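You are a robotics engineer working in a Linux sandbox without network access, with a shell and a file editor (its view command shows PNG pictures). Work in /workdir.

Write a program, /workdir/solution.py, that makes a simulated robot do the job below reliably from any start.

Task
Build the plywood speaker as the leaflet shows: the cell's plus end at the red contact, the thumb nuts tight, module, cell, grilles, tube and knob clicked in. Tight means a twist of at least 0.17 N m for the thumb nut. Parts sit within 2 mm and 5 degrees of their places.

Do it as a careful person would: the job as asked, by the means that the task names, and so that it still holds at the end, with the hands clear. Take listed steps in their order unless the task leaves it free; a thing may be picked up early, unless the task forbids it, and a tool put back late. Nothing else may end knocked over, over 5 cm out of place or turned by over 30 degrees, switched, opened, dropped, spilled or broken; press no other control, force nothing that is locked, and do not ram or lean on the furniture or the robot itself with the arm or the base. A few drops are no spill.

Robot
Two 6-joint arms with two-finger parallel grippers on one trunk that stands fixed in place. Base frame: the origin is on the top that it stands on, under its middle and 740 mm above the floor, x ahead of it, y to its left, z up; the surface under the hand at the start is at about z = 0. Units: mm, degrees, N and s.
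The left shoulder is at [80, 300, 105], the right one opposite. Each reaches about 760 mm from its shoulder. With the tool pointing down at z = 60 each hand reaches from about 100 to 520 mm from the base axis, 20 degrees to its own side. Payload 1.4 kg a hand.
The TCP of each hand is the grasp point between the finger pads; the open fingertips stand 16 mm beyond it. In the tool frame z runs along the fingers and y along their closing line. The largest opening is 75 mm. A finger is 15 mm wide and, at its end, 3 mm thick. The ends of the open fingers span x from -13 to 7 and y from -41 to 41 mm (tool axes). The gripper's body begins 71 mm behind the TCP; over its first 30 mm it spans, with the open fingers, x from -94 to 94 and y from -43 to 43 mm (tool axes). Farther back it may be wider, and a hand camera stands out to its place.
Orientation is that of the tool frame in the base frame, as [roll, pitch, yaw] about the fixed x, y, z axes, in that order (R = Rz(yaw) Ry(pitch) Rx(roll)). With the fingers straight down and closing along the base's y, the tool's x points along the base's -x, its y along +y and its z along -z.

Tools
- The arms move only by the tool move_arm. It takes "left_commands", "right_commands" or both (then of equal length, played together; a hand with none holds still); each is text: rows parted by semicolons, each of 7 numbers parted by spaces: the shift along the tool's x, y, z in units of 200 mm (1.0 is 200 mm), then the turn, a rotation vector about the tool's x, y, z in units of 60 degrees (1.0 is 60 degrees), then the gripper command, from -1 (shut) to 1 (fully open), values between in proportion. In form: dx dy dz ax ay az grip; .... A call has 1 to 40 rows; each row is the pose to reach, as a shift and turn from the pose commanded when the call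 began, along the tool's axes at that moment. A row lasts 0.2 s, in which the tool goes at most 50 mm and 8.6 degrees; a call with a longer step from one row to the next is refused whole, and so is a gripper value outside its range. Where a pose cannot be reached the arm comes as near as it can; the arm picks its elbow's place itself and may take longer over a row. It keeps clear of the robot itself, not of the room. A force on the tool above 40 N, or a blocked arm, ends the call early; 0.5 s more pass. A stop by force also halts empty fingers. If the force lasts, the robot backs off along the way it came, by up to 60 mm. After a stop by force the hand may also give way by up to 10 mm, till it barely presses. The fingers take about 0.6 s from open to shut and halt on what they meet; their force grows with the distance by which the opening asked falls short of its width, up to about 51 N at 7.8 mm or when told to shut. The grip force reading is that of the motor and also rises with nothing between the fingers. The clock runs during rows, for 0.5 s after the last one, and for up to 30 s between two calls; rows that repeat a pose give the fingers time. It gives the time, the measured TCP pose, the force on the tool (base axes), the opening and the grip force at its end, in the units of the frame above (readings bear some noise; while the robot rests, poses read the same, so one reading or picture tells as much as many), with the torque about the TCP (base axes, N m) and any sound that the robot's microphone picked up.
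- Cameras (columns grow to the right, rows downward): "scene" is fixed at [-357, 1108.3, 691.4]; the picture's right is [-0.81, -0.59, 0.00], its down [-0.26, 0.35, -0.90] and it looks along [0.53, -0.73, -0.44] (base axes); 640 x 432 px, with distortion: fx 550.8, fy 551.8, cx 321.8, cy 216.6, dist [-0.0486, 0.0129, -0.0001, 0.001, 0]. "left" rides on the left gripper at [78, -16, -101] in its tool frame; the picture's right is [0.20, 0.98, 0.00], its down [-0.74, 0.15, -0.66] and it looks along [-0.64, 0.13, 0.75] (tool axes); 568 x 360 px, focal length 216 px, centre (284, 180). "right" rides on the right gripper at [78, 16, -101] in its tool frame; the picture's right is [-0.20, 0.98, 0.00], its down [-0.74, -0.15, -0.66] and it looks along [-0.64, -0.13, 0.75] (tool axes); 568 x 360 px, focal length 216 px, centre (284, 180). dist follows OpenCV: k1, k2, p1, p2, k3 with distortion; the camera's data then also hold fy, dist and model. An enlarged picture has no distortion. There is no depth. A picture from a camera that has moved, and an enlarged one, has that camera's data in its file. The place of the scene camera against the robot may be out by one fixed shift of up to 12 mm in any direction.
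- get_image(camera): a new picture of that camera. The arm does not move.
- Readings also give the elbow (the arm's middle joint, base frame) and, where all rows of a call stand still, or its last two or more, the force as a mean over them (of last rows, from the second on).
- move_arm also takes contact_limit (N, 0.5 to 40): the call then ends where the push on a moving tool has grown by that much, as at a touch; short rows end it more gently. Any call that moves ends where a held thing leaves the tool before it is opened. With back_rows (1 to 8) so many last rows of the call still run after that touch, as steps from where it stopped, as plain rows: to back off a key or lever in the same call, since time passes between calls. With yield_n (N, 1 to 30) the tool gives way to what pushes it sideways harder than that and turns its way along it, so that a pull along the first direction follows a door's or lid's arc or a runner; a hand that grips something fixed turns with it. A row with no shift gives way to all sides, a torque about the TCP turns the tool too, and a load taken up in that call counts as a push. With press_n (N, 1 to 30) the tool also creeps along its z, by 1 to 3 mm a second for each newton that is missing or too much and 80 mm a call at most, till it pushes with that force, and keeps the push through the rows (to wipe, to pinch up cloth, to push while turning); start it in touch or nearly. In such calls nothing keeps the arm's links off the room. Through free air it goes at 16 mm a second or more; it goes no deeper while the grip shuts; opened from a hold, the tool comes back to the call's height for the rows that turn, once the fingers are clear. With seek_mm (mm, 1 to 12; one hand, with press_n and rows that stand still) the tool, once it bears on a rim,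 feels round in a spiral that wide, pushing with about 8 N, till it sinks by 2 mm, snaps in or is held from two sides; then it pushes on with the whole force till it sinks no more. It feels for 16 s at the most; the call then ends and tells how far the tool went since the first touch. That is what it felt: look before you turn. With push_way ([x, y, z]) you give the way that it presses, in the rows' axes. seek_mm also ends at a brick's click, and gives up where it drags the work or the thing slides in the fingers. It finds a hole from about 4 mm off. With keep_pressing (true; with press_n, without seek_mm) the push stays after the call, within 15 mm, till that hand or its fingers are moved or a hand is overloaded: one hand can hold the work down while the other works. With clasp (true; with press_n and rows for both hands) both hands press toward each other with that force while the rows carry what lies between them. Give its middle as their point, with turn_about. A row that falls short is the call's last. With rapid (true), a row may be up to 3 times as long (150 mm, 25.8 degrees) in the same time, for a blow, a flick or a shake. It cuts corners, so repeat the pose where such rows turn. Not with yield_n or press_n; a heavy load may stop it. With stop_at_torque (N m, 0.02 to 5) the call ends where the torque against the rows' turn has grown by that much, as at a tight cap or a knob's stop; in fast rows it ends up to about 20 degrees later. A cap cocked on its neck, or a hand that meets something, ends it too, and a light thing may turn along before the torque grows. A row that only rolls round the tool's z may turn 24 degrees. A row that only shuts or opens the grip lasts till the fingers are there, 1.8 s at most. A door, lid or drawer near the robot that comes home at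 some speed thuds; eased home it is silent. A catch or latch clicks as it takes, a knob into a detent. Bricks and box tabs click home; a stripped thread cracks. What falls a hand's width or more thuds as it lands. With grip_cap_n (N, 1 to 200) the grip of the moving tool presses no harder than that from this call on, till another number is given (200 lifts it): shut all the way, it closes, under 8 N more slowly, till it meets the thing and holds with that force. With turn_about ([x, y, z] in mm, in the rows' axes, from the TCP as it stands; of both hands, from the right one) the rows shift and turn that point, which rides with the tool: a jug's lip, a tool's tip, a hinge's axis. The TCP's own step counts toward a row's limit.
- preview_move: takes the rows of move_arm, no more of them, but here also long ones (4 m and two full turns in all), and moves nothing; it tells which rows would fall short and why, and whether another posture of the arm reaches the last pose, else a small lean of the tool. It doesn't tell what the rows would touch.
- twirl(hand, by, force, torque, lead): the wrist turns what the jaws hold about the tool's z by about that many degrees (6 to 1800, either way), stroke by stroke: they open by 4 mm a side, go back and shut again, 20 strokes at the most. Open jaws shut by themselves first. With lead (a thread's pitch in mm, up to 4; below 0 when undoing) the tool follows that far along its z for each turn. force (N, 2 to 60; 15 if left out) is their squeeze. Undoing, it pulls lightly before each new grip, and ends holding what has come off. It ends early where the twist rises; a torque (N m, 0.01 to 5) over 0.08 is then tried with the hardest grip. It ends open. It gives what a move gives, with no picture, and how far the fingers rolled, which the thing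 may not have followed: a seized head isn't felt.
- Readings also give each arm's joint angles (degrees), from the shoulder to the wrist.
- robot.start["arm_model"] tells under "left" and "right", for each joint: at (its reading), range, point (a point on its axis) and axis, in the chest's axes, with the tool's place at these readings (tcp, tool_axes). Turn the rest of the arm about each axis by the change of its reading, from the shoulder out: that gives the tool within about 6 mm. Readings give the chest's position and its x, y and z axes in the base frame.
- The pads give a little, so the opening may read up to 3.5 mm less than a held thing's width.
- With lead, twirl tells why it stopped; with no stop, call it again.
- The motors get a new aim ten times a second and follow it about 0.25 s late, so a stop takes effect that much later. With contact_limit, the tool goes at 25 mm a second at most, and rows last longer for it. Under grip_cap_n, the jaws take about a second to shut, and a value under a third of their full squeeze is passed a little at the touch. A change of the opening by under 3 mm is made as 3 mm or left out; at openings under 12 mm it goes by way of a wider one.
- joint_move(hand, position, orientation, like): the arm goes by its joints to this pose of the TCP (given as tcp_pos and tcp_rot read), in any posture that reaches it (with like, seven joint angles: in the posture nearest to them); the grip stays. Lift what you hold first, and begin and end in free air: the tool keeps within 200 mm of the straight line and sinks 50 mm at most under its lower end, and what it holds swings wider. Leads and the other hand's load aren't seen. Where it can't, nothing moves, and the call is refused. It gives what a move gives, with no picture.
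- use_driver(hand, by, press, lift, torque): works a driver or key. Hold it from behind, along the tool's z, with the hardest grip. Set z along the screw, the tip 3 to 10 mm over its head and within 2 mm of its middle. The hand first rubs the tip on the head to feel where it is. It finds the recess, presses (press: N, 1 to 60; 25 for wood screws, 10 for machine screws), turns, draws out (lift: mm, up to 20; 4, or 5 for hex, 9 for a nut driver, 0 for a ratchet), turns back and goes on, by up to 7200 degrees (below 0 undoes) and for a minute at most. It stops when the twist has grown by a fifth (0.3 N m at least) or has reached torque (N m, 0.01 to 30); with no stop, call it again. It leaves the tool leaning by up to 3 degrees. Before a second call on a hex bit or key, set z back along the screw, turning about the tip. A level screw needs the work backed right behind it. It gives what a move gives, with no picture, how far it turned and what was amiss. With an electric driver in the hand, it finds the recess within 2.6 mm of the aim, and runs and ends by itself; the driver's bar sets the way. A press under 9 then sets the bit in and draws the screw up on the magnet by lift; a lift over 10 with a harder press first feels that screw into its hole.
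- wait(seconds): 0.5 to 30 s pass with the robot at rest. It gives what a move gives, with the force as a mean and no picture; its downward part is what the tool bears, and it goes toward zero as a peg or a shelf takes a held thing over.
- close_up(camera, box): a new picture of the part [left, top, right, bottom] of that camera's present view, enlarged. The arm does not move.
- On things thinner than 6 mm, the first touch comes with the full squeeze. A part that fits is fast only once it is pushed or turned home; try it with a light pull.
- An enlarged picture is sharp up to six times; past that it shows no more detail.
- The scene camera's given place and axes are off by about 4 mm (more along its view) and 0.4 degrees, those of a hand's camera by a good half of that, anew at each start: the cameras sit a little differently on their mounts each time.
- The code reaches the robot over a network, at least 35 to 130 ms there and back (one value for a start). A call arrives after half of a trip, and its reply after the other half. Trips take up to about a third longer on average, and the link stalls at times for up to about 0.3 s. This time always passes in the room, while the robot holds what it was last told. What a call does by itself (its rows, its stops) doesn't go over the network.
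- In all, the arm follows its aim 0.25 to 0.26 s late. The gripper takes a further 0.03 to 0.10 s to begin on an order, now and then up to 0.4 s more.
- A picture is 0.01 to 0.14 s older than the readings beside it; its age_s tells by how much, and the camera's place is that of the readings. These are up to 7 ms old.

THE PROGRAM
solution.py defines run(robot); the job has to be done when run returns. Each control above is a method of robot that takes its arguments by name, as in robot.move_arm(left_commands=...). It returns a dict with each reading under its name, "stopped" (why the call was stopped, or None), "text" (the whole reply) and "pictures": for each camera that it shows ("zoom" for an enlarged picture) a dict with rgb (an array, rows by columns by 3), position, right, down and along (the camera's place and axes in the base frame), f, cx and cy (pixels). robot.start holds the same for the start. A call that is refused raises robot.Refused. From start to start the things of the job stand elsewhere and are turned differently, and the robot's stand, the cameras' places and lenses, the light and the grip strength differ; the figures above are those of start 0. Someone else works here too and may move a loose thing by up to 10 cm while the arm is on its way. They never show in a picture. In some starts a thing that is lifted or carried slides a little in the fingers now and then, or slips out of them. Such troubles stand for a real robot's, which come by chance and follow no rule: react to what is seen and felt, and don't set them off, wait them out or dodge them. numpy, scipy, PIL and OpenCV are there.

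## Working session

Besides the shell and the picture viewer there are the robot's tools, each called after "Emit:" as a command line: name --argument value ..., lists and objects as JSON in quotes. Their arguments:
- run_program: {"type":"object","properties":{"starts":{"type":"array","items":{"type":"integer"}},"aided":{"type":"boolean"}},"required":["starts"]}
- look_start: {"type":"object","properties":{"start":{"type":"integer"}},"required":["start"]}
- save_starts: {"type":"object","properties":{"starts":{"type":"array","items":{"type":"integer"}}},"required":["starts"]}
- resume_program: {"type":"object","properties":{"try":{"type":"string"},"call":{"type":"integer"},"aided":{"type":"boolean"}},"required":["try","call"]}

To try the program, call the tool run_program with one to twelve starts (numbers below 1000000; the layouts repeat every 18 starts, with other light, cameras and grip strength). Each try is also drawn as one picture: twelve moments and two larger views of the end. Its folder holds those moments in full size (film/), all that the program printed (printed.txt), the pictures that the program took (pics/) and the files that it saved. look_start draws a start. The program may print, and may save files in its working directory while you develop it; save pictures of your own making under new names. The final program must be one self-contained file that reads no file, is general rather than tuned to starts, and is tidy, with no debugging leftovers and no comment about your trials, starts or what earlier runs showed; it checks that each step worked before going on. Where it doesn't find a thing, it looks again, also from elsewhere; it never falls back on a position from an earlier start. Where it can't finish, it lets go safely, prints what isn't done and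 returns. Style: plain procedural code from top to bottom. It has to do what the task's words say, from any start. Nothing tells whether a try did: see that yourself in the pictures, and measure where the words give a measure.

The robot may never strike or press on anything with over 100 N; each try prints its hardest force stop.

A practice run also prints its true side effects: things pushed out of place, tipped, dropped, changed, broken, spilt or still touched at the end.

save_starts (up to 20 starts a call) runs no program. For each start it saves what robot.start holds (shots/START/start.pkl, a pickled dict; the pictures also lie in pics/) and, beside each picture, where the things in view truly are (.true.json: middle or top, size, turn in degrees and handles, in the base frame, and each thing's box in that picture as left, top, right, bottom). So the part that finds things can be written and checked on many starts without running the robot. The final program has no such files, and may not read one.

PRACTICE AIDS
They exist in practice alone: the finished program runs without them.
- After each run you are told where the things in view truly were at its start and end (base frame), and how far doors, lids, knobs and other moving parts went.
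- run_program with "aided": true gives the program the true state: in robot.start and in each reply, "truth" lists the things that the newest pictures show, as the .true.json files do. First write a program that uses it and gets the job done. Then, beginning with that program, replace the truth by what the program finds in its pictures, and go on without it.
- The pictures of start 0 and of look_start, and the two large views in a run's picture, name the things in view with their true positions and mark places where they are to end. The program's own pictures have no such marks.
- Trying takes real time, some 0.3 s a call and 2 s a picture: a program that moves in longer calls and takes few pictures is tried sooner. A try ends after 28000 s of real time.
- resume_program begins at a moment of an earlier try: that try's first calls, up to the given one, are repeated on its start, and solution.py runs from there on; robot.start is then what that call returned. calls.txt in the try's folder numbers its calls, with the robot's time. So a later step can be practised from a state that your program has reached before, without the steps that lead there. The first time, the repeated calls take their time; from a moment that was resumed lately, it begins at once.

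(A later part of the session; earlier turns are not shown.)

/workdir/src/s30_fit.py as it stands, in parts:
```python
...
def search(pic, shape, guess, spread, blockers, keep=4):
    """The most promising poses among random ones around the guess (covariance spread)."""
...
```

```bash
cd /workdir && cat src/s75_handle.py src/s78_search.py
```

```text
# ---------------------------------------------------------------- taking things and setting them down

def corners_of(thing, T):
    return apply(T, np.vstack(SHAPES[thing.kind]["corners"]))


def look(w, hand):
    """Learn from a wide picture where the hand is against the landmarks. Returns those that it confirms."""
    pic = take_picture(w, hand)
    return [name for name in standing_marks(w) if track(w, pic, name)]


def at_ease(w, thing, T):
    """Pose T with the tilt of the nearest way in which such a thing rests, and its height if it is near that."""
    slope, ground = angle_between(T[:3, 2], [0, 0, 1]), ground_height(w, T[None, :2, 3])[0]
    rests = [(tilt, height + ground * (tilt != LEANING)) for tilt, height in rests_of(thing.kind)]
    tilt, height = min(rests, key=lambda rest: abs(rest[0] - slope) + 0.3 * abs(T[2, 3] - rest[1]))
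    middle = bounds(SHAPES[thing.kind])[0]
    R = turn_onto(T[:3, 2], (rz(heading(T[:3, 2])) @ ry(tilt))[:, 2]) @ T[:3, :3]
    T = pose(R, apply(T, middle) - R @ middle)
    drop = T[2, 3] - height
    return shift(z=-drop) @ T if drop < 4.5 else T


def in_line(w, thing, T):
    """Pose T moved into line with the thing's seat, at the height that it has."""
    seat = w.marks["cabinet"].pose @ thing.seat
    seat = seat @ pose(rz(heading((inv(seat) @ T)[:3, 0]))) if thing.kind in ROUND else seat
    return shift(z=T[2, 3] - seat[2, 3]) @ seat


def best_rest(w, pic, thing, T):
    """Of all the ways in which a round thing may rest where it is seen, the one that the picture bears out best."""
    eye, centre, poses = pic["camera"][:3, 3], bounds(SHAPES[thing.kind])[0], [T]
    middle = apply(T, centre)
    for tilt, height in rests_of(thing.kind):
        level = height + ground_height(w, middle[None, :2])[0] * (tilt != LEANING) + (ry(tilt) @ centre)[2]
        place = eye + (middle - eye) * (level - eye[2]) / (middle[2] - eye[2])
        poses += [pose(tipped(thing.kind, yaw, tilt), place) @ shift(*-centre) for yaw in range(0, 360 if tilt % 180 else 1, 30)]
    fits = [fit_thing(w, pic, thing, U, spread_for(U, [3, 3, 0.7, 1, 1, 10])) for U in poses]
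    return max(fits, key=lambda found: (support(found) + 2 * found["pose"][2, 2]) * found["colour"])["pose"]


def sight(w, hand, thing, doubt):
    """Measure a thing that lies within about doubt mm of where it is expected. Returns how sure that is, or 0."""
    seen = look(w, hand)
    if thing.kind in LANDMARKS:
        return float(thing.kind in seen)
    pic = zoom_on(w, hand, corners_of(thing, pose_of(w, thing)), 6 + 2 * doubt)
    if pic is None:
        return 0.0
    if thing.frame == "cabinet":
        track(w, pic, "cabinet")
    T = pose_of(w, thing)
    free = fit_thing(w, pic, thing, T, spread_for(T, [doubt, doubt, 2, 4, 4, 1.5 * doubt]))
    if thing.kind in SWAY and thing.frame == "board" and 0.15 < merit_of(free) < (0.5 if thing.home is None else 1):
        T = best_rest(w, pic, thing, free["pose"])
        free = fit_thing(w, pic, thing, T, spread_for(T, [2, 2, 2, 4, 4, 4]))
    if thing.seat is None:
        T, sigmas = at_ease(w, thing, free["pose"]), [2.5, 2.5, 0.5 if thing.frame == "board" else 2, 0.5, 0.5, 2]
    else:
        T, sigmas = in_line(w, thing, free["pose"]), [0.4, 0.4, 3, 0.7, 0.7, 0.7]
    level = fit_thing(w, pic, thing, T, spread_for(T, sigmas))
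    sunk = thing.seat is None and free["pose"][2, 3] < T[2, 3] - 1.5
    found = level if level["share"] > free["share"] - 0.13 - 0.15 * sunk and level["strain"] < 4 else free
    if thing.kind == "cell" and thing.seat is None:
        T = found["pose"] @ pose(rx(180), (0, 0, -1.8))
        found = max(found, fit_thing(w, pic, thing, T, spread_for(T, [2, 2, 0.5, 0.5, 0.5, 1])), key=lambda end: end["colour"])
    merit = merit_of(dict(found, strain=free["strain"], colour=max(found["colour"], 0.65 * (thing.kind == "knob"))))
    if merit < 0.33:
        return 0.0
    set_pose(w, thing, found["pose"], thing.frame)
    return merit


def measure_held(w, hand, pic=None):
    """See how the thing sits in the fingers: as it was taken, or else slid."""
    arm, thing = w.arms[hand], w.arms[hand].held
    if abs(arm.gap - thing.width) > 4.5:
        raise Trouble(f"the {thing.kind} has slipped from the fingers")
    pic = pic or zoom_on(w, hand, corners_of(thing, pose_of(w, thing)), 10)
    T, fits = true_tool(arm), []
    for sigmas, enough in (([1, 0.5, 0.5, 0.5, 0.8, 0.8], 0.72), ([4, 0.7, 3, 1.5, 7, 3], 0.55), ([8, 1, 6, 3, 18, 5], 0)):
        fits.append(fit_thing(w, pic, thing, T @ thing.anchor, spread_for(thing.anchor, sigmas)))
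        if fits[-1]["share"] > enough and fits[-1]["strain"] < 4:
            break
    found = fits[int(np.argmax([found["share"] - 0.08 * n - 0.2 * (found["strain"] > 5) for n, found in enumerate(fits)]))]
    if found["share"] < 0.4:
        raise Trouble(f"the {thing.kind} is not seen in the fingers")
    thing.pose = inv(T) @ found["pose"]
    if found is not fits[0]:
        thing.anchor = thing.pose


def widest_opening(w, thing, T, width):
    """The widest useful opening at which the fingers still stay clear of what stands beside the thing."""
    solids = obstacles(w, [thing])
    gaps = [min(width + more, 75) for more in (18, 13, 9, 6)]
    free = [clearances(solids, T[None], hand_points(gap), 2.5, 0.01)[0] for gap in gaps]
    return gaps[int(np.argmax(np.array(free) > max(free) - 0.3))]


def share_in_view(w, arm, thing, T):
    """How much of what the camera could show of a thing it would show with the tool at pose T."""
    pic = {"camera": T @ camera_mount(arm), "f": 216, "cx": 284, "cy": 180, "rgb": np.empty((360, 568)),
           "fingers": (fingers_shape(75), inv(camera_mount(arm)), 0.8)}
    shape, seen = SHAPES[thing.kind], inv(pic["camera"]) @ pose_of(w, thing)
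    shown = visible_edges(pic, shape, seen, blockers(w, pic, shape, seen, thing)[1:])[0]
    return len(shown) / max(len(visible_edges(dict(pic, f=20), shape, seen)[0]), 1)


def vantage(w, arm, thing, q):
    """Joint angles near q from which the camera sees the thing past what stands beside it."""
    T, solids, choices = true_tool(arm, q), obstacles(w), []
    for x, y, z in ((0, 0, 0), (-25, 0, 10), (-50, 0, 25), (0, 40, 25), (0, -40, 25), (-30, 40, 45), (-30, -40, 45)):
        U = shift(z=z) @ T @ shift(x, y)
        joints = joints_for(arm, U)
        free = min(clearances(solids, U[None], hand_points(75))[0], own_gap(arm.hand, joints, hand_points(75)))
        if not choices or room(joints) > 2 and free > 6:
            choices.append((min(share_in_view(w, arm, thing, U), 0.8) - 0.01 * len(choices), joints))
    return q if thing.kind in LANDMARKS else max(choices, key=lambda choice: choice[0])[1]


def take(w, thing, plan):
    """Look at the thing from above, grip it as planned and lift it. False: it lies elsewhere than planned."""
    hand, arm = plan.hand, w.arms[plan.hand]
    planned = pose_of(w, thing)
    relation = inv(planned) @ plan.tool
    height = corners_of(thing, planned)[:, 2].max() - apply(plan.tool, [0, 0, 16])[2]
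    arm.grip = widest_opening(w, thing, plan.tool, plan.grip.width) / 37.5 - 1
    above = raised(arm, joints_for(arm, plan.tool), height + 18)
    reach(w, hand, vantage(w, arm, thing, above))
    for lift, doubt, tolerance in ((min(height + 3, 16), 5, 1.5), (0, 1.5, 0.8)):
        in_view = lift or thing.kind in LANDMARKS or share_in_view(w, arm, thing, true_tool(arm)) > 0.6
        if in_view and not sight(w, hand, thing, doubt):
            thing.shunned.append(arm.q)
            raise Gone(thing)
        T = pose_of(w, thing) @ relation
        if norm(to_vector(inv(plan.tool) @ T)) > 18:
            return False
        if lift and norm(true_tool(arm)[:2, 3] - T[:2, 3]) > 20:
            travel(w, hand, raised(arm, joints_for(arm, T), height + 18))
        straight(w, hand, shift(z=lift) @ T)
        arrived = settle(w, hand, shift(z=lift) @ T, tolerance)
    if not arrived and norm(to_vector(inv(T) @ true_tool(arm))[:3] * [0.6, 0.6, 1]) > 2.5:
        thing.shunned.append(arm.q)
        raise Trouble(f"the fingers do not get to the {thing.kind}")
    held = inv(true_tool(arm)) @ pose_of(w, thing)
    open_to(w, hand, 0)
    if abs(arm.gap - plan.grip.width + 1) > 3.5:
        thing.shunned.append(arm.q)
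        raise Trouble(f"the fingers missed the {thing.kind}")
    arm.held, thing.frame, thing.width, thing.seat, thing.home = thing, hand, arm.gap, None, None
    thing.pose = thing.anchor = centred(held, inv(relation))
    if thing.kind in LANDMARKS:
        loosen(w, thing.kind, [3, 3, 1.5, 1, 1, 1.5], forget=True)
    rise(w, hand, 24)
    measure_held(w, hand)
    return True


def centred(before, planned):
    """How a thing sits once the pads have shut on it: they leave it only its shift and turn in their plane."""
    move = to_vector(before @ inv(planned) @ shift(z=10))
    return from_vector(move * [1, 0, 1, 0, 1, 0]) @ shift(z=-10) @ planned


def pressing(arm, force):
    """What the joints' aims must lead by for the tool to push straight down with this force."""
    return jacobian(arm.hand, arm.q)[2] * -force / STIFFNESS


def dip(w, hand, distance):
    """Lower the tool a few mm by the shoulder alone, so that the wrist's friction keeps its aim."""
    arm = w.arms[hand]
    step = np.eye(6)[1] * (distance / -jacobian(hand, arm.q)[2, 1] + arm.drag[:, 1].mean())
    return send(w, hand, [at_rest(arm, arm.q) + step * part for part in (0.5, 0.75, 1, 1)])


def relax(w, hand):
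    """Take all push off the tool."""
    arm = w.arms[hand]
    send(w, hand, [at_rest(arm, arm.q)] * 2)


def let_go(w, hand, frame):
    """Open the fingers a little and rise off the thing, which now belongs to the given frame."""
    arm, thing = w.arms[hand], w.arms[hand].held
    relax(w, hand)
    set_pose(w, thing, pose_of(w, thing), frame)
    arm.held = None
    open_to(w, hand, max(widest_opening(w, thing, true_tool(arm), thing.width + 1), 13))
    rise(w, hand, corners_of(thing, pose_of(w, thing))[:, 2].max() - apply(true_tool(arm), [0, 0, 16])[2] + 14)


def set_down(w, thing, stops):
    """Put the held thing on the mat at one of these poses."""
    hand, arm = thing.frame, w.arms[thing.frame]
    _, T = way_to_put(w, thing, stops, 10)
    if T is None:
        raise Trouble(f"the {thing.kind} cannot be set down as it is held")
    on_board = inv(w.marks["board"].pose) @ T
    reach(w, hand, raised(arm, joints_for(arm, T @ inv(thing.pose)), 18))
    look(w, hand)
    measure_held(w, hand)
    goal = shift(z=2) @ w.marks["board"].pose @ on_board @ inv(thing.pose)
    straight(w, hand, goal)
    settle(w, hand, goal, 2.0)
    dip(w, hand, 5)
    let_go(w, hand, "base" if thing.kind in LANDMARKS else "board")
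    if thing.kind not in LANDMARKS:
        T = pose_of(w, thing)
        set_pose(w, thing, pose(turn_onto(T[:3, 2], stops[0][:3, 2] * [1, 1, 1]) @ T[:3, :3], [*T[:2, 3], stops[0][2, 3]]), "board")
    sight(w, hand, thing, 5)


def put_aside(w, thing):
    """Set the held thing down on the nearest free spot: in a way in which it rests, or else as it is held."""
    here, depth = pose_of(w, thing)[:3, 3], carried_points(w.arms[thing.frame])[:, 2].max()
    for as_held, rest in itertools.product((False, True), mat_rests(thing.kind)):
        for stop in itertools.islice(resting_places(w, thing, here, rest), 40):
            spot = np.r_[stop[:2, 3], w.marks["board"].pose[2, 3] + depth + 1]
            stops = [stop] + [tool(spot, yaw) @ thing.pose for yaw in range(0, 360, 45)] if as_held else swayed(thing.kind, stop)
            if way_to_put(w, thing, stops, 10)[0] < 12 + 12 * as_held:
                set_down(w, thing, stops)
                return
    raise Trouble(f"there is no place to set the {thing.kind} down")


def cabinet_place(w):
    """Where both hands can work on the cabinet: along the board's near edge, near the robot's middle."""
    cabinet, board = w.marks["cabinet"], w.marks["board"].pose
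    solids = obstacles(w, [cabinet])
    places = [board @ pose(rz(-90), (-100, y, 60)) for y in range(-60, 61, 5)]
    return min(places, key=lambda T: abs(T[1, 3] - 10) + 30 * max(12 - free_gap(solids, "cabinet", T), 0))


def place_cabinet(w):
    cabinet = w.marks["cabinet"]
    if cabinet.frame in SIDE:
        put_aside(w, cabinet)
    for _ in range(4):
        goal = cabinet_place(w)
        off = to_vector(inv(goal) @ cabinet.pose)
        if abs(off[0]) < 20 and -6 < off[1] < 12 and norm(off[3:5]) < 1.5 and abs(off[5]) < 4:
            return
        plan = plan_move(w, cabinet, [goal], 15)
        if take(w, cabinet, plan):
            set_down(w, cabinet, plan.stops or [goal])
# ---------------------------------------------------------------- looking for what is missing

def view_towards(w, point, tried):
    """A view of a point from the handiest posture that is unlike those tried, or None."""
    ways, solids = [], obstacles(w)
    for hand, arm in w.arms.items():
        ahead = shift(*-apply(arm.mount, [0, -95, 225]))
        poses = np.array([tool(point, yaw, tilt) @ ahead for yaw in range(0, 360, 20) for tilt in (-12, 0, 15, 30, 45)])
        ways.append((*best_pose(arm, solids, poses, 75, 0, [q for other, q in tried if other == hand]), hand))
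    _, T, hand = min(ways, key=lambda way: way[0])
    if T is None:
        return None
    if w.arms[hand].held is None:
        w.arms[hand].grip = 1.0
    reach(w, hand, joints_for(w.arms[hand], T))
    tried.append((hand, w.arms[hand].q))
    look(w, hand)
    return take_view(w, hand)


def search_spots(w, near):
    """Points to look at: round the given one first, then all over the table."""
    board = w.marks["board"].pose
    wide = sorted(apply(board, [(x, y, 0) for x in (-150, 0, 150) for y in (-400, -200, 0, 200, 400)]),
                  key=lambda spot: norm(spot[:2] - near[:2]))
    return [np.r_[near[:2] + offset, 11] for offset in ((0, 0), (70, 0), (-70, 0), (0, 80), (0, -80))] + wide


def find_small(w, kind, near):
    """Look for a thing of this kind till one is found that is not yet known."""
    tried = []
    for spot in search_spots(w, near):
        view = view_towards(w, spot, tried)
        sightings = find_in(w, view.pics[1:], kind, rests_of(kind)) if view else []
        sightings = [thing for thing in sightings if thing.merit > -0.2 and not overlaps(w, thing)][:4]
        if view and w.task and w.task.kind == kind and len(tried) < 3:
            sightings.append(new_thing(kind, "cabinet", shift(z=w.task.proud) @ w.task.seat))
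        for thing in sightings:
            thing.home = near
            thing.merit = sight(w, view.hand, thing, 3)
            thing.merit *= sum(norm(middle_of(w, thing) - place) < 10 for place in w.mirages) < 3
        best = max(sightings, key=lambda thing: thing.merit, default=None)
        if best and best.merit > 0.5:
            w.things.append(best)
            return best
    raise Trouble(f"a {kind} is not to be found")


def find_large(w, name):
    """Look for the cabinet or the panel after it has been moved."""
    thing, tried, views = w.marks[name], [], []
    for spot in search_spots(w, thing.pose[:3, 3])[:8]:
        loosen(w, name, [3, 3, 1, 0.5, 0.5, 2])
        views += filter(None, [view_towards(w, spot, tried)])
        if views and name in look(w, views[-1].hand):
            return
        if len(views) > 1:
            T = scan_large(w, [view.pics[0] for view in views], thing.kind)
            thing.pose = T if T[:3, 0] @ thing.pose[:3, 0] > 0 else T @ TURN_ROUND
            loosen(w, name, [12, 12, 8, 3, 3, 5], forget=True)
            if name in look(w, views[-1].hand):
                replay(w, views)
                if turned_round(w, [pic for view in views for pic in view.pics[1:]], name) > 20:
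                    turn_round(w, name)
                return
    raise Trouble(f"the {name} is not to be found")


def find_again(w, thing):
    """Find a thing that has been moved, has fallen or was never where it seemed to be."""
    for name, mark in w.marks.items():
        if mark is thing:
            find_large(w, name)
            return
    w.things = [other for other in w.things if other is not thing]
    w.mirages.append(middle_of(w, thing))
    found = find_small(w, thing.kind, w.mirages[-1] if thing.home is None else thing.home)
    if norm(middle_of(w, found) - w.mirages[-1]) < 10:
        found.shunned = thing.shunned
```

```bash
cd /workdir && cat src/s85_nuts.py && sed -n 60,147p src/s45_colours.py
```

```text
# ---------------------------------------------------------------- screwing the nuts down

PITCH, TIGHT, HOLD = 0.8, 0.17, 18


def turned(axis, T, angle):
    """Tool pose T turned clockwise, as seen from above, about the z axis of a pose."""
    return axis @ pose(rz(-angle)) @ inv(axis) @ T


def turn_margin(arm, T):
    q = joints_for(arm, T)
    return min(room(q) - 1.5, 105 - abs(q[5]), own_gap(arm.hand, q, hand_points(40)) - 8)


def free_turn(arm, axis, T, way):
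    """How far the tool can turn from pose T about the axis, clockwise (1) or back (-1)."""
    angle, before = 0, turn_margin(arm, T)
    while angle < 220:
        margin = turn_margin(arm, turned(axis, T, way * (angle + 5)))
        if margin < min(before, 0):
            break
        angle, before = angle + 5, margin
    return angle


def sweep(w, hand, axis, T, angle, pace, drop=0.0, force=0.0, **options):
    """Turn the tool from pose T about the axis, following a thread down by drop and bearing on it."""
    arm = w.arms[hand]
    path = [joints_for(arm, shift(z=-drop * part) @ turned(axis, T, angle * part)) for part in eased(int(abs(angle) / pace) + 3)]
    return follow(w, hand, path, pressing(arm, force), **options)


def nut_axis(w, nut):
    return pose(w.marks["cabinet"].pose[:3, :3], pose_of(w, nut)[:3, 3])


def turning_grips(w, hand, nut):
    """Tool poses, in the nut's frame, that lie in about the longest stroke that the hand can make."""
    arm, axis, strokes = w.arms[hand], nut_axis(w, nut), []
    for yaw in range(0, 360, 30):
        T = tool(axis[:3, 3] + [0, 0, 5], yaw)
        if turn_margin(arm, T) > 0:
            strokes.append((free_turn(arm, axis, T, 1) + free_turn(arm, axis, T, -1), inv(pose_of(w, nut)) @ T))
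    if not strokes:
        raise Trouble("the hand cannot turn the nut")
    longest = max(angle for angle, _ in strokes)
    return np.array([T for angle, T in strokes if angle > longest - 15])


def hold_down(w, hand, end):
    """Bear with shut fingers on one end of the speaker, so that it cannot turn with a nut."""
    arm, cabinet = w.arms[hand], w.marks["cabinet"]
    poses = [cabinet.pose @ tool((120 * end, 0, 21), yaw) for yaw in (90, 270, 75, 105, 255, 285)]
    _, T = best_pose(arm, obstacles(w, [cabinet]), np.array(poses), 0, 15)
    if T is None:
        raise Trouble("the hand cannot hold the speaker down")
    relation, arm.grip = inv(cabinet.pose) @ T, -1.0
    reach(w, hand, raised(arm, joints_for(arm, T), 25))
    if "cabinet" not in look(w, hand):
        raise Gone(cabinet)
    straight(w, hand, shift(z=3) @ cabinet.pose @ relation)
    settle(w, hand, shift(z=3) @ cabinet.pose @ relation, 1.5, (0, 0, 16), (0.3, 0.3, 0.1))
    dip(w, hand, 5)
    push(w, hand, HOLD)
    arm.bearing = True


def keep_holding(w, hand):
    if w.reading[hand + "_ft_force"][2] < HOLD / 3:
        resync(w, hand)
        push(w, hand, HOLD)


def regrip(w, hand, nut, way=1):
    """Open the fingers, wind them up for a stroke this way, and grip the nut again where it is seen."""
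    arm = w.arms[hand]
    open_to(w, hand, 42)
    if not arm.sure:
        resync(w, hand)
    axis, T = nut_axis(w, nut), true_tool(arm)
    sweep(w, hand, axis, T, -way * free_turn(arm, axis, T, -way), 20, rapid=True)
    loosen(w, "cabinet", [1, 1, 0, 0, 0, 0.5])
    sight_in_seat(w, hand, nut, 1.5)
    T = tool(pose_of(w, nut)[:3, 3] + [0, 0, 5], heading(-true_tool(arm)[:3, 0]))
    settle(w, hand, T, 0.7, (0, 0, 10), (0.3, 0.3, 0.02))
    open_to(w, hand, 0)
    if abs(arm.gap - 20.7) > 2.5:
        raise Trouble("the fingers missed the nut")


def stroke(w, hand, nut, way, pace=7.5, **options):
    """Turn the gripped nut as far as the arm can. Returns whether the twist rose."""
    arm = w.arms[hand]
    axis, T = nut_axis(w, nut), true_tool(arm)
    angle = way * free_turn(arm, axis, T, way)
    return bool(sweep(w, hand, axis, T, angle, pace, angle * PITCH / 360, 2, rapid=pace > 8, **options))


def twist_on(w, hand):
    """The clockwise twist that the hand holds (N m): the lower of the reading and of what the wrist's lag shows."""
    arm = w.arms[hand]
    lag = SIDE[hand] * (arm.q - arm.aim)[5] - DRAG[0, 5]
    return min(w.reading[hand + "_moment"][2], math.degrees(lag * STIFFNESS[5]) / 1000)


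def tighten(w, hand, nut):
    """Turn the gripped nut on in small steps, till it holds well over the twist asked. Returns the twist reached."""
    arm = w.arms[hand]
    axis, T, twists = nut_axis(w, nut), true_tool(arm), [0.0] * 3
    for angle in range(8, min(free_turn(arm, axis, T, 1), 160), 8):
        step = joints_for(arm, turned(axis, T, angle)) - arm.q
        send(w, hand, [at_rest(arm, arm.q) + led_by(arm, step) + pressing(arm, 3)] * 3)
        twists.append(twist_on(w, hand))
        if np.mean(twists[-3:]) > 1.85 * TIGHT or min(twists[-2:]) > 2.2 * TIGHT or angle > 40 and max(twists) < 0.1:
            break
    relax(w, hand)
    return np.mean(sorted(twists)[-2:])


def screw_down(w, task):
    """Turn the nut that sits on its stud down and tight with the nearer hand, while the other holds the speaker."""
    nut = task.thing
    hand = "left" if pose_of(w, nut)[1, 3] > w.marks["cabinet"].pose[1, 3] else "right"
    hold_down(w, OTHER[hand], -np.sign(task.seat[0, 3]))
    _, T = hover_over(w, nut, turning_grips(w, hand, nut), 38, hands=[hand])
    straight(w, hand, T)
    heights, stiff = [], False
    for _ in range(30):
        regrip(w, hand, nut)
        keep_holding(w, OTHER[hand])
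        heights.append(misfit(w, nut, task.seat, (0, 0, 0))[2])
        if stiff and tighten(w, hand, nut) > 1.6 * TIGHT:
            if min(heights[-3:]) < 2.5:
                clear_hands(w)
                return
            regrip(w, hand, nut, -1)
            stroke(w, hand, nut, -1)
            raise Trouble("the nut jams before it is down")
        far = min(heights) > 1.8 and not stiff
        stiff = stroke(w, hand, nut, 1, 17 if far else 7.5, stop_at_torque=0.25 if far else 0.15)
    raise Trouble("the nut does not get tight")
    paint_ring("knob", "steel", 0, 2, 3)


paint_parts()

# For each kind: how many there are, the turn about its z after which it looks the same (0: any), and the
# ways in which it rests, as a tilt about its y axis and the height of its origin over the ground. A thing
# that leans on the board's edge has the table as its ground.
LEANING = 19
KINDS = {
    "board": (1, 360, [(0, 11)]),
    "panel": (1, 360, [(0, 15)]),
    "cabinet": (1, 360, [(0, 60)]),
    "module": (1, 360, [(0, 10)]),
    "cell": (1, 0, [(90, 10)]),
    "tube": (1, 0, [(0, 30)]),
    "nut": (4, 0, [(0, 15)]),
    "partition": (2, 180, [(0, 45.7)]),
    "driver": (2, 0, [(0, 34), (69, 26)]),
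    "grille": (2, 0, [(0, 10), (LEANING, 18.5)]),
    "knob": (1, 0, [(0, 16.5)]),
}
FALLEN = {"module": [(16, 4.7)], "tube": [(81, 16), (180, 0)], "nut": [(90, 10.8), (180, 0)], "partition": [(90, 2)],
          "driver": [(180, 0)], "grille": [(180, 0)], "knob": [(90, 11), (180, 0)], "panel": [(0, 5)]}
ROUND = [kind for kind in KINDS if KINDS[kind][1] == 0]


def rests_of(kind):
    return KINDS[kind][2] + FALLEN.get(kind, [])


def mat_rests(kind):
    """The ways in which a thing can be set down on the mat, without its holder."""
    return FALLEN[kind] if kind in ("module", "panel") else [rest for rest in rests_of(kind) if rest[0] != LEANING]


def tipped(kind, yaw, tilt):
    """The turn of a thing that rests at this tilt; the module tips over its long edge."""
    return rz(yaw) @ ry(tilt) @ rz(90 * (kind == "module"))


def white_balance(pic):
    """Channel gains that put neutral half way between the bluish mat and the beige table."""
    logs = np.log(cv2.GaussianBlur(pic["rgb"].astype(np.float32), (0, 0), 2)[:200].reshape(-1, 3) + 4)
    tints = logs - logs.mean(1, keepdims=True)
    plain = (np.abs(tints).max(1) < 0.2) & (logs.mean(1) > np.percentile(logs.mean(1), 45))
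    tints = tints[plain][np.argsort(tints[plain, 2] - tints[plain, 0])]
    share = len(tints) // 5
    return np.exp(-(np.median(tints[:share], axis=0) + np.median(tints[-share:], axis=0)) / 2)


def colour_map(pic, colour):
    """How well each pixel matches the colour, from 0 to 1."""
    if colour.startswith("not "):
        return 1 - colour_map(pic, colour[4:])
    if "colours" not in pic:
        raw = cv2.GaussianBlur(pic["rgb"].astype(np.float32), (0, 0), 1.2)
        rgb = raw * pic["balance"].astype(np.float32) + 3
        hue, strength, value = cv2.split(cv2.cvtColor(rgb, cv2.COLOR_RGB2HSV))
        light = rgb.mean(2)
        level = np.percentile(light, 80)
        plain = (strength < 0.3) & (light > 0.5 * level)
        coolness = np.log(rgb[..., 2] / rgb[..., 0])

        def around(values, angle):
            size = (int(angle * pic["f"]),) * 2
            return cv2.blur(values * plain, size) / (cv2.blur(plain.astype(np.float32), size) + 1e-3)

        def ramp(x, start, end):
            return np.clip((x - start) / (end - start), 0, 1)

        def hues(low, high, least):
            return ramp(np.abs(wrap(hue - (low + high) / 2)), (high - low) / 2 + 8, (high - low) / 2) * ramp(strength, least - 0.1, least)

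        bright = ramp(light / (around(light, 0.214) + 1.0), 1.08, 1.2)
        warm = ramp(around(coolness, 0.4) - coolness, 0.045, 0.08) * ramp(light / level, 0.35, 0.5)
        glare = np.maximum(bright, ramp(raw.max(2), 235, 250))
        maps = {
            "teal": hues(162, 195, 0.35), "wood": hues(20, 42, 0.33), "red": hues(-12, 10, 0.5),
            "purple": hues(255, 295, 0.3), "green": hues(100, 165, 0.25),
            "gold": np.maximum(hues(35, 62, 0.58), glare * np.maximum(hues(44, 66, 0.22), 0.7 * ramp(raw.max(2), 235, 250))),
            "blue": np.maximum(0.5 * (hues(205, 245, 0.35) + hues(205, 245, 0.16)), 0.8 * glare),
            "dark": ramp(value / level, 0.6, 0.45) * ramp(strength, 0.5, 0.4),
            "steel": np.maximum(bright, warm) * ramp(strength, 0.3, 0.2), "plain": plain,
            "mat": ramp(coolness, -0.03, 0.03) * ramp(strength, 0.35, 0.25),
        }
        pic["colours"] = {name: (match * np.float32(255)).astype(np.uint8) for name, match in maps.items()}
    return pic["colours"][colour] / np.float32(255)
```

```bash
cd /workdir && export OMP_NUM_THREADS=1 && cat dev/lg.sh dev/dm.py; grep -n "=====\|PRINT" runs/041_start39/log.txt | head -50
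```

```text
#!/bin/bash
# lg.sh RUNPREFIX FROMPATTERN [all|fit]
d=$(ls -d /workdir/runs/$1* | tail -1)
F='fit#|\] *held'; [ "$3" = fit ] && F='fit#[0-9]* (board|panel|cabinet|speaker)'; [ "$3" = all ] && F='xxxx'
awk -v p="$2" '$0~p{f=1} f' $d/log.txt | grep -Ev "$F" | cut -c1-150
import sys,glob,cv2; from mont import mont
# dm.py RUN COLS SCALE n n n
d=sorted(glob.glob('/workdir/runs/'+sys.argv[1]+'*'))[-1]; sc=float(sys.argv[3])
mont([cv2.resize(cv2.imread(glob.glob(d+'/dbg/%03d_*.jpg'%int(n))[0]),None,fx=sc,fy=sc,interpolation=cv2.INTER_AREA) for n in sys.argv[4:]],int(sys.argv[2]),'/workdir/v/a.png')
44:[73] ===== cell t=100 wall 867
91:[114] PRINT trouble: stopped in row 5 (left hand): the held thing left the tool; the commanded pose is now the measured one
170:[162] ===== module t=222 wall 1052
240:[203] ===== partition t=270 wall 1118
314:[254] ===== partition t=329 wall 1203
381:[293] ===== panel t=376 wall 1276
431:[336] ===== nut t=431 wall 1346
492:[402] ===== nut t=507 wall 1443
547:[440] ===== nut t=554 wall 1500
900:[815] PRINT trouble: the nut does not go into its place
1183:[1101] PRINT trouble: the nut does not go into its place
1330:[1273] ===== nut t=1537 wall 4076
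1382:[1310] ===== driver t=1579 wall 4126
1442:[1358] ===== driver t=1656 wall 4229
1528:[1424] ===== grille t=1743 wall 4348
1581:[1460] ===== grille t=1790 wall 4412
1587:[1463] PRINT trouble: the grille is not where it was
1598:[1484] PRINT trouble: the grille is not where it was
1611:[1505] PRINT trouble: the grille is not where it was
1721:[1619] PRINT trouble: the grille does not sit in its place
1772:[1673] ===== knob t=2035 wall 4795
1829:[1719] ===== tube t=2092 wall 4859
```

```bash
cd /workdir && sed -n 547,700p runs/041_start39/log.txt | grep -Ev 'fit#[0-9]* (board|panel|cabinet|speaker)' | cut -c1-130 | head -110
```

```text
[440] ===== nut t=554 wall 1500
[440] PLAN nut (196 -328 26) right cost 0.4 lean 0 stop None t=554
[442] travel right (196.4 -331.1 61.5) q (-21 -20 135 61 90 30) miss (-0.4 0.4 -0.4 0.1 0.0 -0.6)
[444] fit#295 nut z3.6 e0.82 c0.95 n108 s0.6 d (-0.1 0.4 0.8) (-1.0 0.3 -0.0)
[444] fit#296 nut z3.6 e0.81 c0.95 n107 s1.0 d (0.2 -0.3 0.1) (-0.3 0.1 -0.0)
[446] settle True tol 1.5 (1.1 -1.0 0.2) (0.3 0.3 -0.1)
[448] fit#298 nut z3.6 e0.80 c1.00 n105 s0.5 d (-0.2 0.3 0.4) (-0.5 -0.0 0.0)
[448] fit#299 nut z3.6 e0.79 c1.00 n103 s0.8 d (0.1 -0.2 0.1) (-0.2 0.0 -0.0)
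[449] settle True tol 0.8 (0.4 -0.5 -0.1) (0.3 0.3 -0.1)
[450] open_to 0 gap 20.5 force 54
[452]  fit#300 nut z3.6 e0.79 c0.96 n69 s0.6 d (0.3 -0.1 0.1) (-0.1 -0.2 0.0)
[452] held (0.3 0.2 4.8) z (0.010 -0.001 -1.000) gap 20.5
[453] travel right (186.7 -121.5 115.7) q (56 -2 108 70 89 -2) miss (0.1 0.1 0.3 -0.0 -0.1 -0.2)
[455]   fit#304 nut z3.5 e0.71 c0.89 n64 s3.1 d (-1.7 -1.3 -0.6) (-0.3 0.1 0.0)
[455]   fit#305 nut z3.5 e0.73 c0.89 n64 s1.2 d (-0.8 -0.4 -2.4) (-0.7 -0.3 0.0)
[455]  held (2.6 0.8 5.6) z (0.002 0.002 -1.000) gap 20.5
[455] watch (0.81 -2.08 20.56)(-0.6 -0.8 0.2)
[467] settle False tol 0.45 (-0.0 0.9 1.5) (-0.2 0.1 -0.1)
[469]   fit#309 nut z3.5 e0.76 c0.84 n68 s3.0 d (-1.7 -1.3 -0.7) (0.0 -0.1 -0.0)
[469]  held (2.6 0.8 5.5) z (0.008 0.001 -1.000) gap 20.5
[469] watch (-0.85 -0.70 13.71)(0.5 0.6 -0.3)
[481] settle False tol 0.45 (1.2 1.7 1.2) (0.1 1.1 4.2)
[483]   fit#313 nut z3.5 e0.78 c0.85 n71 s3.1 d (-1.6 -1.4 -0.7) (-0.1 -0.0 0.0)
[483]  held (2.6 0.8 5.6) z (0.005 0.001 -1.000) gap 20.5
[483] watch (-1.86 0.74 13.54)(-0.7 0.3 4.1)
[489] settle False tol 0.45 (0.8 1.1 1.4) (-0.5 0.8 1.5)
[491]   fit#317 nut z3.5 e0.79 c0.89 n70 s3.1 d (-1.7 -1.3 -0.7) (-0.1 -0.1 0.0)
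[491]  held (2.6 0.8 5.6) z (0.006 0.002 -1.000) gap 20.5
[491] watch (-1.24 0.18 13.60)(-0.4 -0.1 1.5)
[497] settle False tol 0.45 (0.3 1.3 1.4) (-0.3 0.9 2.8)
[499]   fit#321 nut z3.5 e0.77 c0.86 n68 s3.0 d (-1.6 -1.4 -0.6) (-0.1 0.1 0.0)
[499]  held (2.6 0.8 5.5) z (0.005 -0.000 -1.000) gap 20.5
[499] watch (-1.18 0.23 13.62)(-0.7 0.1 2.7)
[509] settle False tol 0.45 (-0.1 0.3 1.1) (-0.1 -0.6 -2.6)
[511]   fit#325 nut z3.5 e0.77 c0.86 n70 s3.1 d (-1.7 -1.2 -0.7) (-0.1 -0.1 -0.0)
[511]  held (2.6 0.8 5.6) z (0.007 0.002 -1.000) gap 20.5
[511] watch (-0.77 -0.17 13.57)(1.2 0.4 -2.7)
[512]  dip 5.0 (189.7 -119.0 108.5) (-1.5 -2.0 5.7)
[513]  sink (1.5) (189.8 -119.2 108.3) F (-0.9 0.3 10.4) clicks 2
[514]  shake (0.7 3.0) (189.9 -119.1 108.9) F (-0.8 -0.8 3.9) clicks 2
[515]  sink (1.5) (189.8 -119.3 108.4) F (1.4 0.6 10.8) clicks 2
[516]  shake (1.2 3.0) (189.5 -118.9 108.8) F (0.1 -0.7 4.2) clicks 2
[517]  sink (1.5) (189.4 -119.1 108.3) F (-0.7 -0.3 11.2) clicks 2
[520]    fit#329 nut z3.5 e0.80 c0.84 n70 s3.0 d (-1.7 -1.3 -0.7) (-0.2 0.1 0.0)
[520]   held (2.5 0.8 5.5) z (0.002 -0.000 -1.000) gap 20.3
[520]  watch (-0.81 0.04 13.46)(-0.1 0.2 0.1)
[520] lower_in False
[521] held_fast False (192.5 -115.8 115.4)
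[524]   fit#333 nut z3.5 e0.81 c0.93 n72 s3.1 d (-1.7 -1.3 -0.7) (-0.1 0.0 -0.0)
[524]  held (2.6 0.8 5.6) z (0.005 0.001 -1.000) gap 20.5
[524] watch (-0.28 -0.21 13.74)(-0.1 0.2 0.0)
[533] settle False tol 0.45 (-0.2 0.1 1.3) (-0.0 0.5 0.3)
[535]   fit#337 nut z3.5 e0.82 c0.90 n72 s3.1 d (-1.7 -1.3 -0.7) (-0.1 0.0 -0.0)
[535]  held (2.6 0.8 5.6) z (0.005 0.001 -1.000) gap 20.5
[535] watch (-0.24 -0.26 13.63)(-0.1 0.4 0.3)
[541] settle False tol 0.45 (0.3 -0.3 1.2) (0.2 0.5 2.6)
[543]   fit#341 nut z3.5 e0.82 c0.90 n72 s3.1 d (-1.7 -1.3 -0.7) (-0.1 0.0 -0.0)
[543]  held (2.6 0.8 5.6) z (0.005 0.001 -1.000) gap 20.5
[543] watch (-0.18 -0.27 13.51)(-0.1 0.7 2.7)
[550] settle False tol 0.45 (0.4 0.6 1.1) (-0.8 1.8 4.8)
[552]   fit#345 nut z3.5 e0.78 c0.84 n69 s3.0 d (-1.6 -1.4 -0.6) (0.1 0.1 -0.0)
[552]  held (2.5 0.8 5.5) z (0.007 -0.002 -1.000) gap 20.5
[552] watch (-0.46 0.12 13.48)(-1.5 -0.2 4.8)
[558] settle False tol 0.45 (-0.3 -0.1 1.2) (-0.0 0.1 0.0)
[560]   fit#349 nut z3.5 e0.80 c0.93 n71 s3.1 d (-1.7 -1.3 -0.7) (-0.0 0.0 -0.0)
[560]  held (2.6 0.8 5.6) z (0.006 0.000 -1.000) gap 20.5
[560] watch (-0.01 -0.19 13.60)(0.4 0.3 -0.1)
[570] settle False tol 0.45 (-0.1 0.1 1.4) (-0.1 0.4 0.6)
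[572]   fit#353 nut z3.5 e0.82 c0.98 n72 s3.1 d (-1.7 -1.3 -0.7) (-0.1 0.1 0.0)
[572]  held (2.6 0.8 5.6) z (0.005 -0.000 -1.000) gap 20.5
[572] watch (0.01 -0.22 13.73)(-0.0 0.3 0.6)
[573]  dip 5.0 (190.1 -119.9 108.2) (-0.7 -1.4 7.5)
[574]  sink (1.5) (189.8 -120.5 108.8) F (2.0 1.3 8.5) clicks 2
[575]  shake (0.7 3.0) (189.8 -120.4 108.7) F (-0.4 0.0 4.8) clicks 2
[576]  sink (1.5) (189.2 -120.2 107.8) F (-0.5 -0.6 10.8) clicks 2
[577]  shake (1.2 3.0) (189.6 -120.4 108.5) F (-0.6 -1.1 3.9) clicks 2
[578]  sink (1.5) (189.4 -120.6 107.9) F (-1.0 -0.2 12.6) clicks 2
[581]    fit#357 nut z3.5 e0.79 c0.92 n71 s3.1 d (-1.7 -1.2 -0.7) (-0.2 0.1 -0.0)
[581]   held (2.5 0.8 5.6) z (0.003 0.000 -1.000) gap 20.5
[581]  watch (0.23 -0.28 13.58)(0.3 0.3 -0.0)
[581] lower_in False
[582] held_fast False (190.6 -119.3 113.8)
[585]   fit#361 nut z3.5 e0.80 c0.84 n69 s3.1 d (-1.7 -1.2 -0.7) (-0.2 0.2 0.0)
[585]  held (2.5 0.8 5.6) z (0.002 -0.000 -1.000) gap 20.3
[585] watch (-1.48 1.03 13.72)(-0.1 -0.2 -0.0)
[597] settle False tol 0.45 (1.1 1.4 1.2) (-0.3 1.1 2.6)
[599]   fit#365 nut z3.5 e0.81 c0.92 n70 s3.1 d (-1.6 -1.3 -0.7) (-0.3 0.2 0.0)
[599]  held (2.5 0.7 5.6) z (0.000 -0.000 -1.000) gap 20.3
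[599] watch (-1.65 0.96 13.56)(-0.7 0.0 2.6)
[611] settle False tol 0.45 (1.1 1.0 1.5) (-0.9 1.1 1.3)
[613]   fit#369 nut z3.5 e0.79 c0.90 n69 s3.1 d (-1.6 -1.2 -0.6) (-0.5 0.3 0.0)
[613]  held (2.5 0.8 5.6) z (-0.003 0.000 -1.000) gap 20.3
[613] watch (-1.25 0.79 13.78)(-0.8 -0.7 1.2)
[622] settle False tol 0.45 (0.7 0.6 1.6) (-0.2 0.3 0.9)
[624]   fit#373 nut z3.5 e0.77 c0.99 n68 s3.1 d (-1.6 -1.3 -0.7) (-0.4 0.3 0.0)
[624]  held (2.5 0.8 5.6) z (-0.001 -0.001 -1.000) gap 20.3
[624] watch (-0.70 0.43 13.77)(0.1 0.4 0.8)
[631] settle False tol 0.45 (0.9 0.9 1.4) (-1.0 0.7 -0.6)
```

```bash
cd /workdir/dev && python dm.py 041_start39 2 0.8 300 305 329 357 && sed -n 1183,1330p ../runs/041_start39/log.txt | grep -E "watch|lower_in|PLAN|held_fast|FINAL|PRINT|open_to|held " | cut -c1-110 | tail -32
```

```text
[1130] watch (-0.42 -0.52 14.06)(-0.1 -0.3 -0.1)
[1138]  held (2.4 0.8 5.6) z (-0.023 0.001 -1.000) gap 20.1
[1138] watch (-0.26 -0.36 13.92)(0.3 0.2 0.0)
[1146]  held (2.4 0.7 5.6) z (-0.022 0.000 -1.000) gap 20.1
[1146] watch (-0.17 -0.25 13.89)(0.4 0.6 0.3)
[1160]  held (2.4 0.7 5.6) z (-0.022 0.001 -1.000) gap 20.1
[1160] watch (-0.23 -0.21 13.80)(0.4 0.4 0.2)
[1174]  held (2.4 0.7 5.6) z (-0.022 0.000 -1.000) gap 20.1
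[1174] watch (-0.24 -0.17 13.82)(0.4 0.5 0.2)
[1183]  held (2.4 0.7 5.6) z (-0.022 0.000 -1.000) gap 20.1
[1183] watch (-0.70 -0.00 13.82)(-0.5 -0.9 1.2)
[1192]   held (2.4 0.7 5.6) z (-0.023 0.000 -1.000) gap 20.1
[1192]  watch (-0.16 -0.29 13.86)(0.5 0.3 0.5)
[1192] lower_in False
[1193] held_fast False (187.9 -123.5 115.6)
[1196]  held (2.4 0.7 5.6) z (-0.024 0.000 -1.000) gap 20.1
[1196] watch (-1.57 -1.08 13.86)(-0.3 -0.1 0.4)
[1204]  held (2.4 0.7 5.6) z (-0.024 -0.000 -1.000) gap 20.1
[1204] watch (-1.69 -1.23 13.96)(0.4 0.7 0.3)
[1218]  held (2.3 0.7 5.6) z (-0.023 -0.001 -1.000) gap 20.1
[1218] watch (-1.34 -0.63 13.82)(-0.1 0.3 4.0)
[1231]  held (2.3 0.7 5.6) z (-0.026 -0.001 -1.000) gap 20.1
[1231] watch (-0.86 -0.30 14.00)(0.3 0.8 -0.5)
[1245]  held (2.3 0.7 5.6) z (-0.025 -0.001 -1.000) gap 20.1
[1245] watch (-1.19 -0.06 14.14)(0.4 -1.4 -5.0)
[1259]  held (0.8 0.4 7.6) z (-0.051 0.001 -0.999) gap 20.1
[1259] watch (-2.34 0.64 12.35)(0.3 -2.5 -11.3)
[1268]   held (0.8 0.4 7.7) z (-0.057 -0.001 -0.998) gap 20.1
[1268]  watch (1.39 0.04 7.04)(0.0 -0.7 -0.2)
[1268] lower_in True
[1270] open_to 40 gap 39.1 force 0
[1273] FINAL nut (0.22 0.48 5.80)(-0.3 -0.2 0.0)
```

View /workdir/v/a.png

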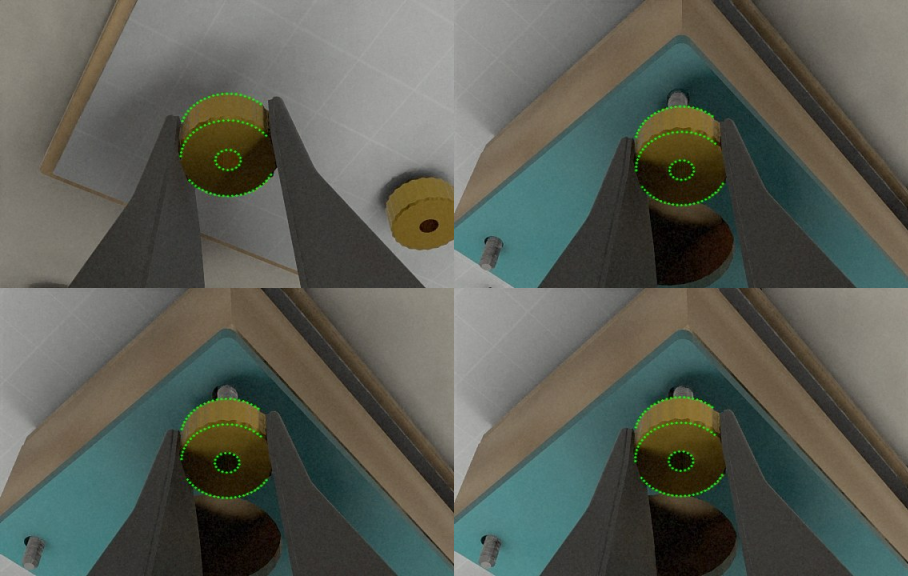

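```bash
cd /workdir && cat > dev/t_slide.py <<'E'
import glob,re,sys,numpy as np
firsts={}
for d in sorted(sum([glob.glob('/workdir/runs/%s_start*'%r) for r in sys.argv[1:]],[])):
    try: L=open(d+'/log.txt').read().split('\n')
    except: continue
    kind=None; prev=None; lastfit=None
    for l in L:
        m=re.search(r'PLAN (\w+)',l)
        if m: kind=m.group(1); prev=None; fits=[]
        m=re.search(r'fit#(\d+) (\w+) z\S+ e(\S+) c\S+ n\d+ s(\S+) d \(([^)]*)\) \(([^)]*)\)',l)
        if m: lastfit=m
        m=re.search(r'\[(\d+)\] +held \(([^)]*)\) z \(([^)]*)\) gap (\S+)',l)
        if m:
            p=np.array(m.group(2).split(),float); z=np.array(m.group(3).split(),float)
            if prev is None:
                if lastfit: firsts.setdefault(kind,[]).append((float(lastfit.group(4)),d[-11:],m.group(1),p))
            elif np.linalg.norm(p-prev[0])>1.3 or np.linalg.norm(z-prev[1])>0.07: print(d[-11:],m.group(1),kind,prev[0],'->',np.round(p-prev[0],1),'turn %.0f'%np.degrees(np.linalg.norm(z-prev[1])),'gap',prev[2],m.group(4))
            prev=(p,z,m.group(4))
for k,v in firsts.items():
    s=np.array([x[0] for x in v]); print(k,len(s),'strain med %.1f p90 %.1f'%(np.median(s),np.percentile(s,90)),[(x[0],x[1][:3]+x[1][-3:],x[2]) for x in v if x[0]>2.3][:5])
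E
python dev/t_slide.py 040 041; sed -n '/^def fit_thing/,/^def [a-z_]*(.*):$/p' src/s60_see.py | head -40; grep -n "^def spread_for" -A8 src/*.py | cut -d- -f3-
```

```text
040_start24 418 nut [-0.1  0.3  5.2] -> [ 1.4  0.2 -1.5] turn 5 gap 20.5 20.5
040_start25 362 nut [1.8 0.3 5. ] -> [ 0.9  0.2 -1.3] turn 0 gap 20.7 20.7
040_start25 650 nut [3.  0.5 4.1] -> [-1.2 -1.1 -2. ] turn 10 gap 20.2 21.9
040_start26 65 cabinet [  0.  -49.1   4.1] -> [-0.1 -0.1  5.2] turn 1 gap 5.9 5.5
040_start32 106 cell [18.2  0.7 15.6] -> [ 1.3 -1.  -5.8] turn 2 gap 16.6 16.6
041_start39 455 nut [0.3 0.2 4.8] -> [2.3 0.6 0.8] turn 0 gap 20.5 20.5
041_start39 1259 nut [2.3 0.7 5.6] -> [-1.5 -0.3  2. ] turn 1 gap 20.1 20.1
041_start48 539 driver [-37.3  -0.3  13. ] -> [-2.  -0.9  1.9] turn 2 gap 30.6 30.6
cabinet 20 strain med 0.6 p90 1.4 []
cell 24 strain med 1.4 p90 2.1 []
module 16 strain med 1.0 p90 1.4 []
partition 30 strain med 0.6 p90 0.8 []
panel 15 strain med 1.9 p90 3.1 [(3.4, '040t30', '269'), (2.8, '040t33', '296'), (3.3, '041t43', '264'), (2.6, '041t45', '266')]
nut 60 strain med 0.7 p90 1.2 [(4.6, '041t45', '452')]
driver 35 strain med 0.7 p90 1.1 [(2.8, '041t48', '536')]
grille 23 strain med 0.2 p90 1.2 [(3.5, '040t21', '644'), (3.5, '041t39', '1560')]
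knob 10 strain med 0.6 p90 0.9 []
tube 10 strain med 0.5 p90 0.9 []
def fit_thing(w, pic, thing, T, spread):
    """Fit a thing near pose T of the base frame; the result also holds the pose found there.

    A small part looks a little larger or smaller with the light, so its size says little of its distance."""
    camera, shape, small = pic["camera"], SHAPES[thing.kind], thing.kind in SMALL_KINDS
    guess = inv(camera) @ T
    hiders = blockers(w, pic, shape, guess, thing)
    ray = np.r_[inv(guess)[:3, 3], 0, 0, 0] * 0.013 * small
    if thing.kind in ROUND:
        spread = spread * np.outer(*[[1, 1, 1, 1, 1, 0.01]] * 2)
    spread = spread + np.outer(ray, ray)
    found = fit(pic, shape, guess, spread, hiders, 5 if small else 1)
    off = to_vector(inv(guess) @ found["T"])
    found["pose"] = camera @ pose(found["T"][:3, :3], found["T"][:3, 3] * (1 + 0.013 * ray @ inv(spread) @ off))
    found["strain"] = math.sqrt(off @ inv(spread) @ off)
    found["colour"] = colour_share(pic, shape, found["T"], hiders)
    return found


def spread_for(T, sigmas):
src/s60_see.py:100:def spread_for(T, sigmas):
    """A covariance in the frame of pose T from sigmas along and about the base axes."""
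    R = np.kron(np.eye(2), T[:3, :3])
    return R.T @ np.diag(np.square(sigmas)) @ R


def calibrate_fingers(w, hand):
    """See where the open fingers stand in the hand's camera."""
    arm = w.arms[hand]
```

```bash
cd /workdir && for x in "041_start45 452" "041_start48 536" "040_start21 644" "041_start39 1560" "040_start26 65" "040_start32 106"; do set -- $x; echo "== $x"; grep -E "^\[($(($2-2))|$(($2-1))|$2|$(($2+3)))\]" runs/$1/log.txt | grep -Ev 'fit#[0-9]* (board|panel|speaker)' | cut -c1-120 | tail -7; done
```

```text
== 041_start45 452
[452]  fit#304 nut z3.6 e0.32 c0.97 n20 s1.4 d (-0.7 0.8 -0.2) (0.1 0.2 -0.0)
[452]  fit#305 nut z3.6 e0.46 c0.96 n31 s1.9 d (-1.7 1.2 -1.1) (5.6 10.3 -1.4)
[452]  fit#306 nut z3.6 e0.69 c1.00 n48 s4.6 d (-3.6 2.4 -2.7) (24.0 44.3 -2.7)
[452] held (-0.2 0.4 15.6) z (-0.632 -0.039 0.774) gap 20.4
[455]  fit#308 nut z3.6 e0.63 c0.85 n45 s0.7 d (0.1 0.1 0.2) (-0.0 -0.4 -0.1)
[455]  fit#309 nut z3.6 e0.66 c0.87 n48 s0.9 d (-0.6 -0.0 0.8) (-0.3 -2.8 -1.3)
[455] held (-0.4 0.5 15.5) z (-0.637 -0.041 0.770) gap 20.4
== 041_start48 536
[534] open_to 0 gap 30.6 force 57
[536]  fit#346 driver z3.2 e0.21 c0.78 n21 s2.7 d (-2.0 0.2 -1.2) (0.2 -0.6 -0.6)
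[536]  fit#347 driver z3.2 e0.67 c0.64 n38 s2.8 d (9.8 0.1 1.8) (0.5 0.2 -1.4)
[536] held (-37.3 -0.3 13.0) z (-1.000 -0.026 0.005) gap 30.6
[539]  fit#350 driver z3.4 e0.65 c0.98 n37 s1.5 d (-0.4 -0.3 -0.1) (-0.3 0.0 -0.5)
[539]  fit#351 driver z3.4 e0.74 c0.98 n43 s1.6 d (-0.8 -2.0 -1.9) (-0.2 0.0 -1.5)
[539] held (-39.3 -1.2 14.9) z (-0.999 -0.052 0.001) gap 30.6
== 040_start21 644
[642] open_to 0 gap 57.1 force 54
[644]  fit#416 grille z3.6 e0.40 c0.94 n166 s0.6 d (-0.6 -0.0 0.1) (-0.0 -0.0 0.0)
[644]  fit#417 grille z3.6 e0.75 c0.97 n334 s3.5 d (-8.9 -0.2 7.2) (1.6 -1.9 -0.4)
[644] held (7.0 -0.2 1.9) z (-0.280 -0.028 -0.960) gap 57.1
[644] PRINT trouble: there is no place to set the grille down
== 041_start39 1560
[1558] open_to 0 gap 57.2 force 54
[1560]  fit#843 grille z3.6 e0.75 c1.00 n330 s3.5 d (-2.7 0.2 -1.1) (-0.0 0.6 -0.0)
[1560] held (3.1 -0.1 10.6) z (-0.328 0.001 -0.945) gap 57.2
[1563]   fit#847 grille z2.8 e0.66 c0.94 n290 s4.1 d (-0.5 -3.2 -1.2) (-0.5 0.3 0.0)
[1563]   fit#848 grille z2.8 e0.66 c0.94 n290 s1.6 d (-1.2 -5.2 0.4) (-0.5 0.4 0.0)
[1563]  held (3.6 -0.1 10.6) z (-0.328 -0.004 -0.945) gap 56.8
[1563] watch (0.36 -1.81 14.90)(-0.9 -0.5 0.3)
== 040_start26 65
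[63] travel left (191.5 62.5 87.9) q (58 10 102 67 86 13) miss (-0.1 0.9 0.5 -0.6 0.5 0.2)
[65]  fit#10 cabinet z1.2 e0.51 c0.75 n145 s5.6 d (-0.7 0.6 -2.2) (1.9 1.0 1.2)
[65]  fit#11 cabinet z1.2 e0.89 c0.91 n253 s2.2 d (-0.2 -0.1 -6.2) (0.1 -1.0 0.0)
[65] held (-0.1 -49.2 9.3) z (0.009 -0.014 -1.000) gap 5.5
[68] dip 5 (190.8 64.8 76.3) (-1.8 3.6 1.5)
== 040_start32 106
[104] travel left (270.1 -16.0 76.7) q (61 32 75 74 95 -26) miss (0.0 0.3 0.0 -0.8 -0.3 0.1)
[105]  fit#35 cabinet z1.0 e0.92 c1.00 n260 s1.4 d (1.2 0.4 -0.2) (-0.1 0.0 0.2)
[106]  fit#38 cabinet z2.0 e0.92 c1.00 n197 s0.4 d (0.1 -0.0 0.0) (-0.1 0.0 0.1)
[106]   fit#39 cell z2.0 e0.66 c0.92 n113 s0.5 d (0.1 0.0 0.1) (-0.4 0.0 0.1)
[106]   fit#40 cell z2.0 e0.85 c0.96 n152 s2.3 d (-0.9 1.4 6.5) (-1.6 0.0 0.1)
[106]  held (19.5 -0.3 9.8) z (-0.999 0.004 -0.051) gap 16.6
[106] watch (2.72 -1.92 31.17)(-0.1 -2.1 -0.4)
```

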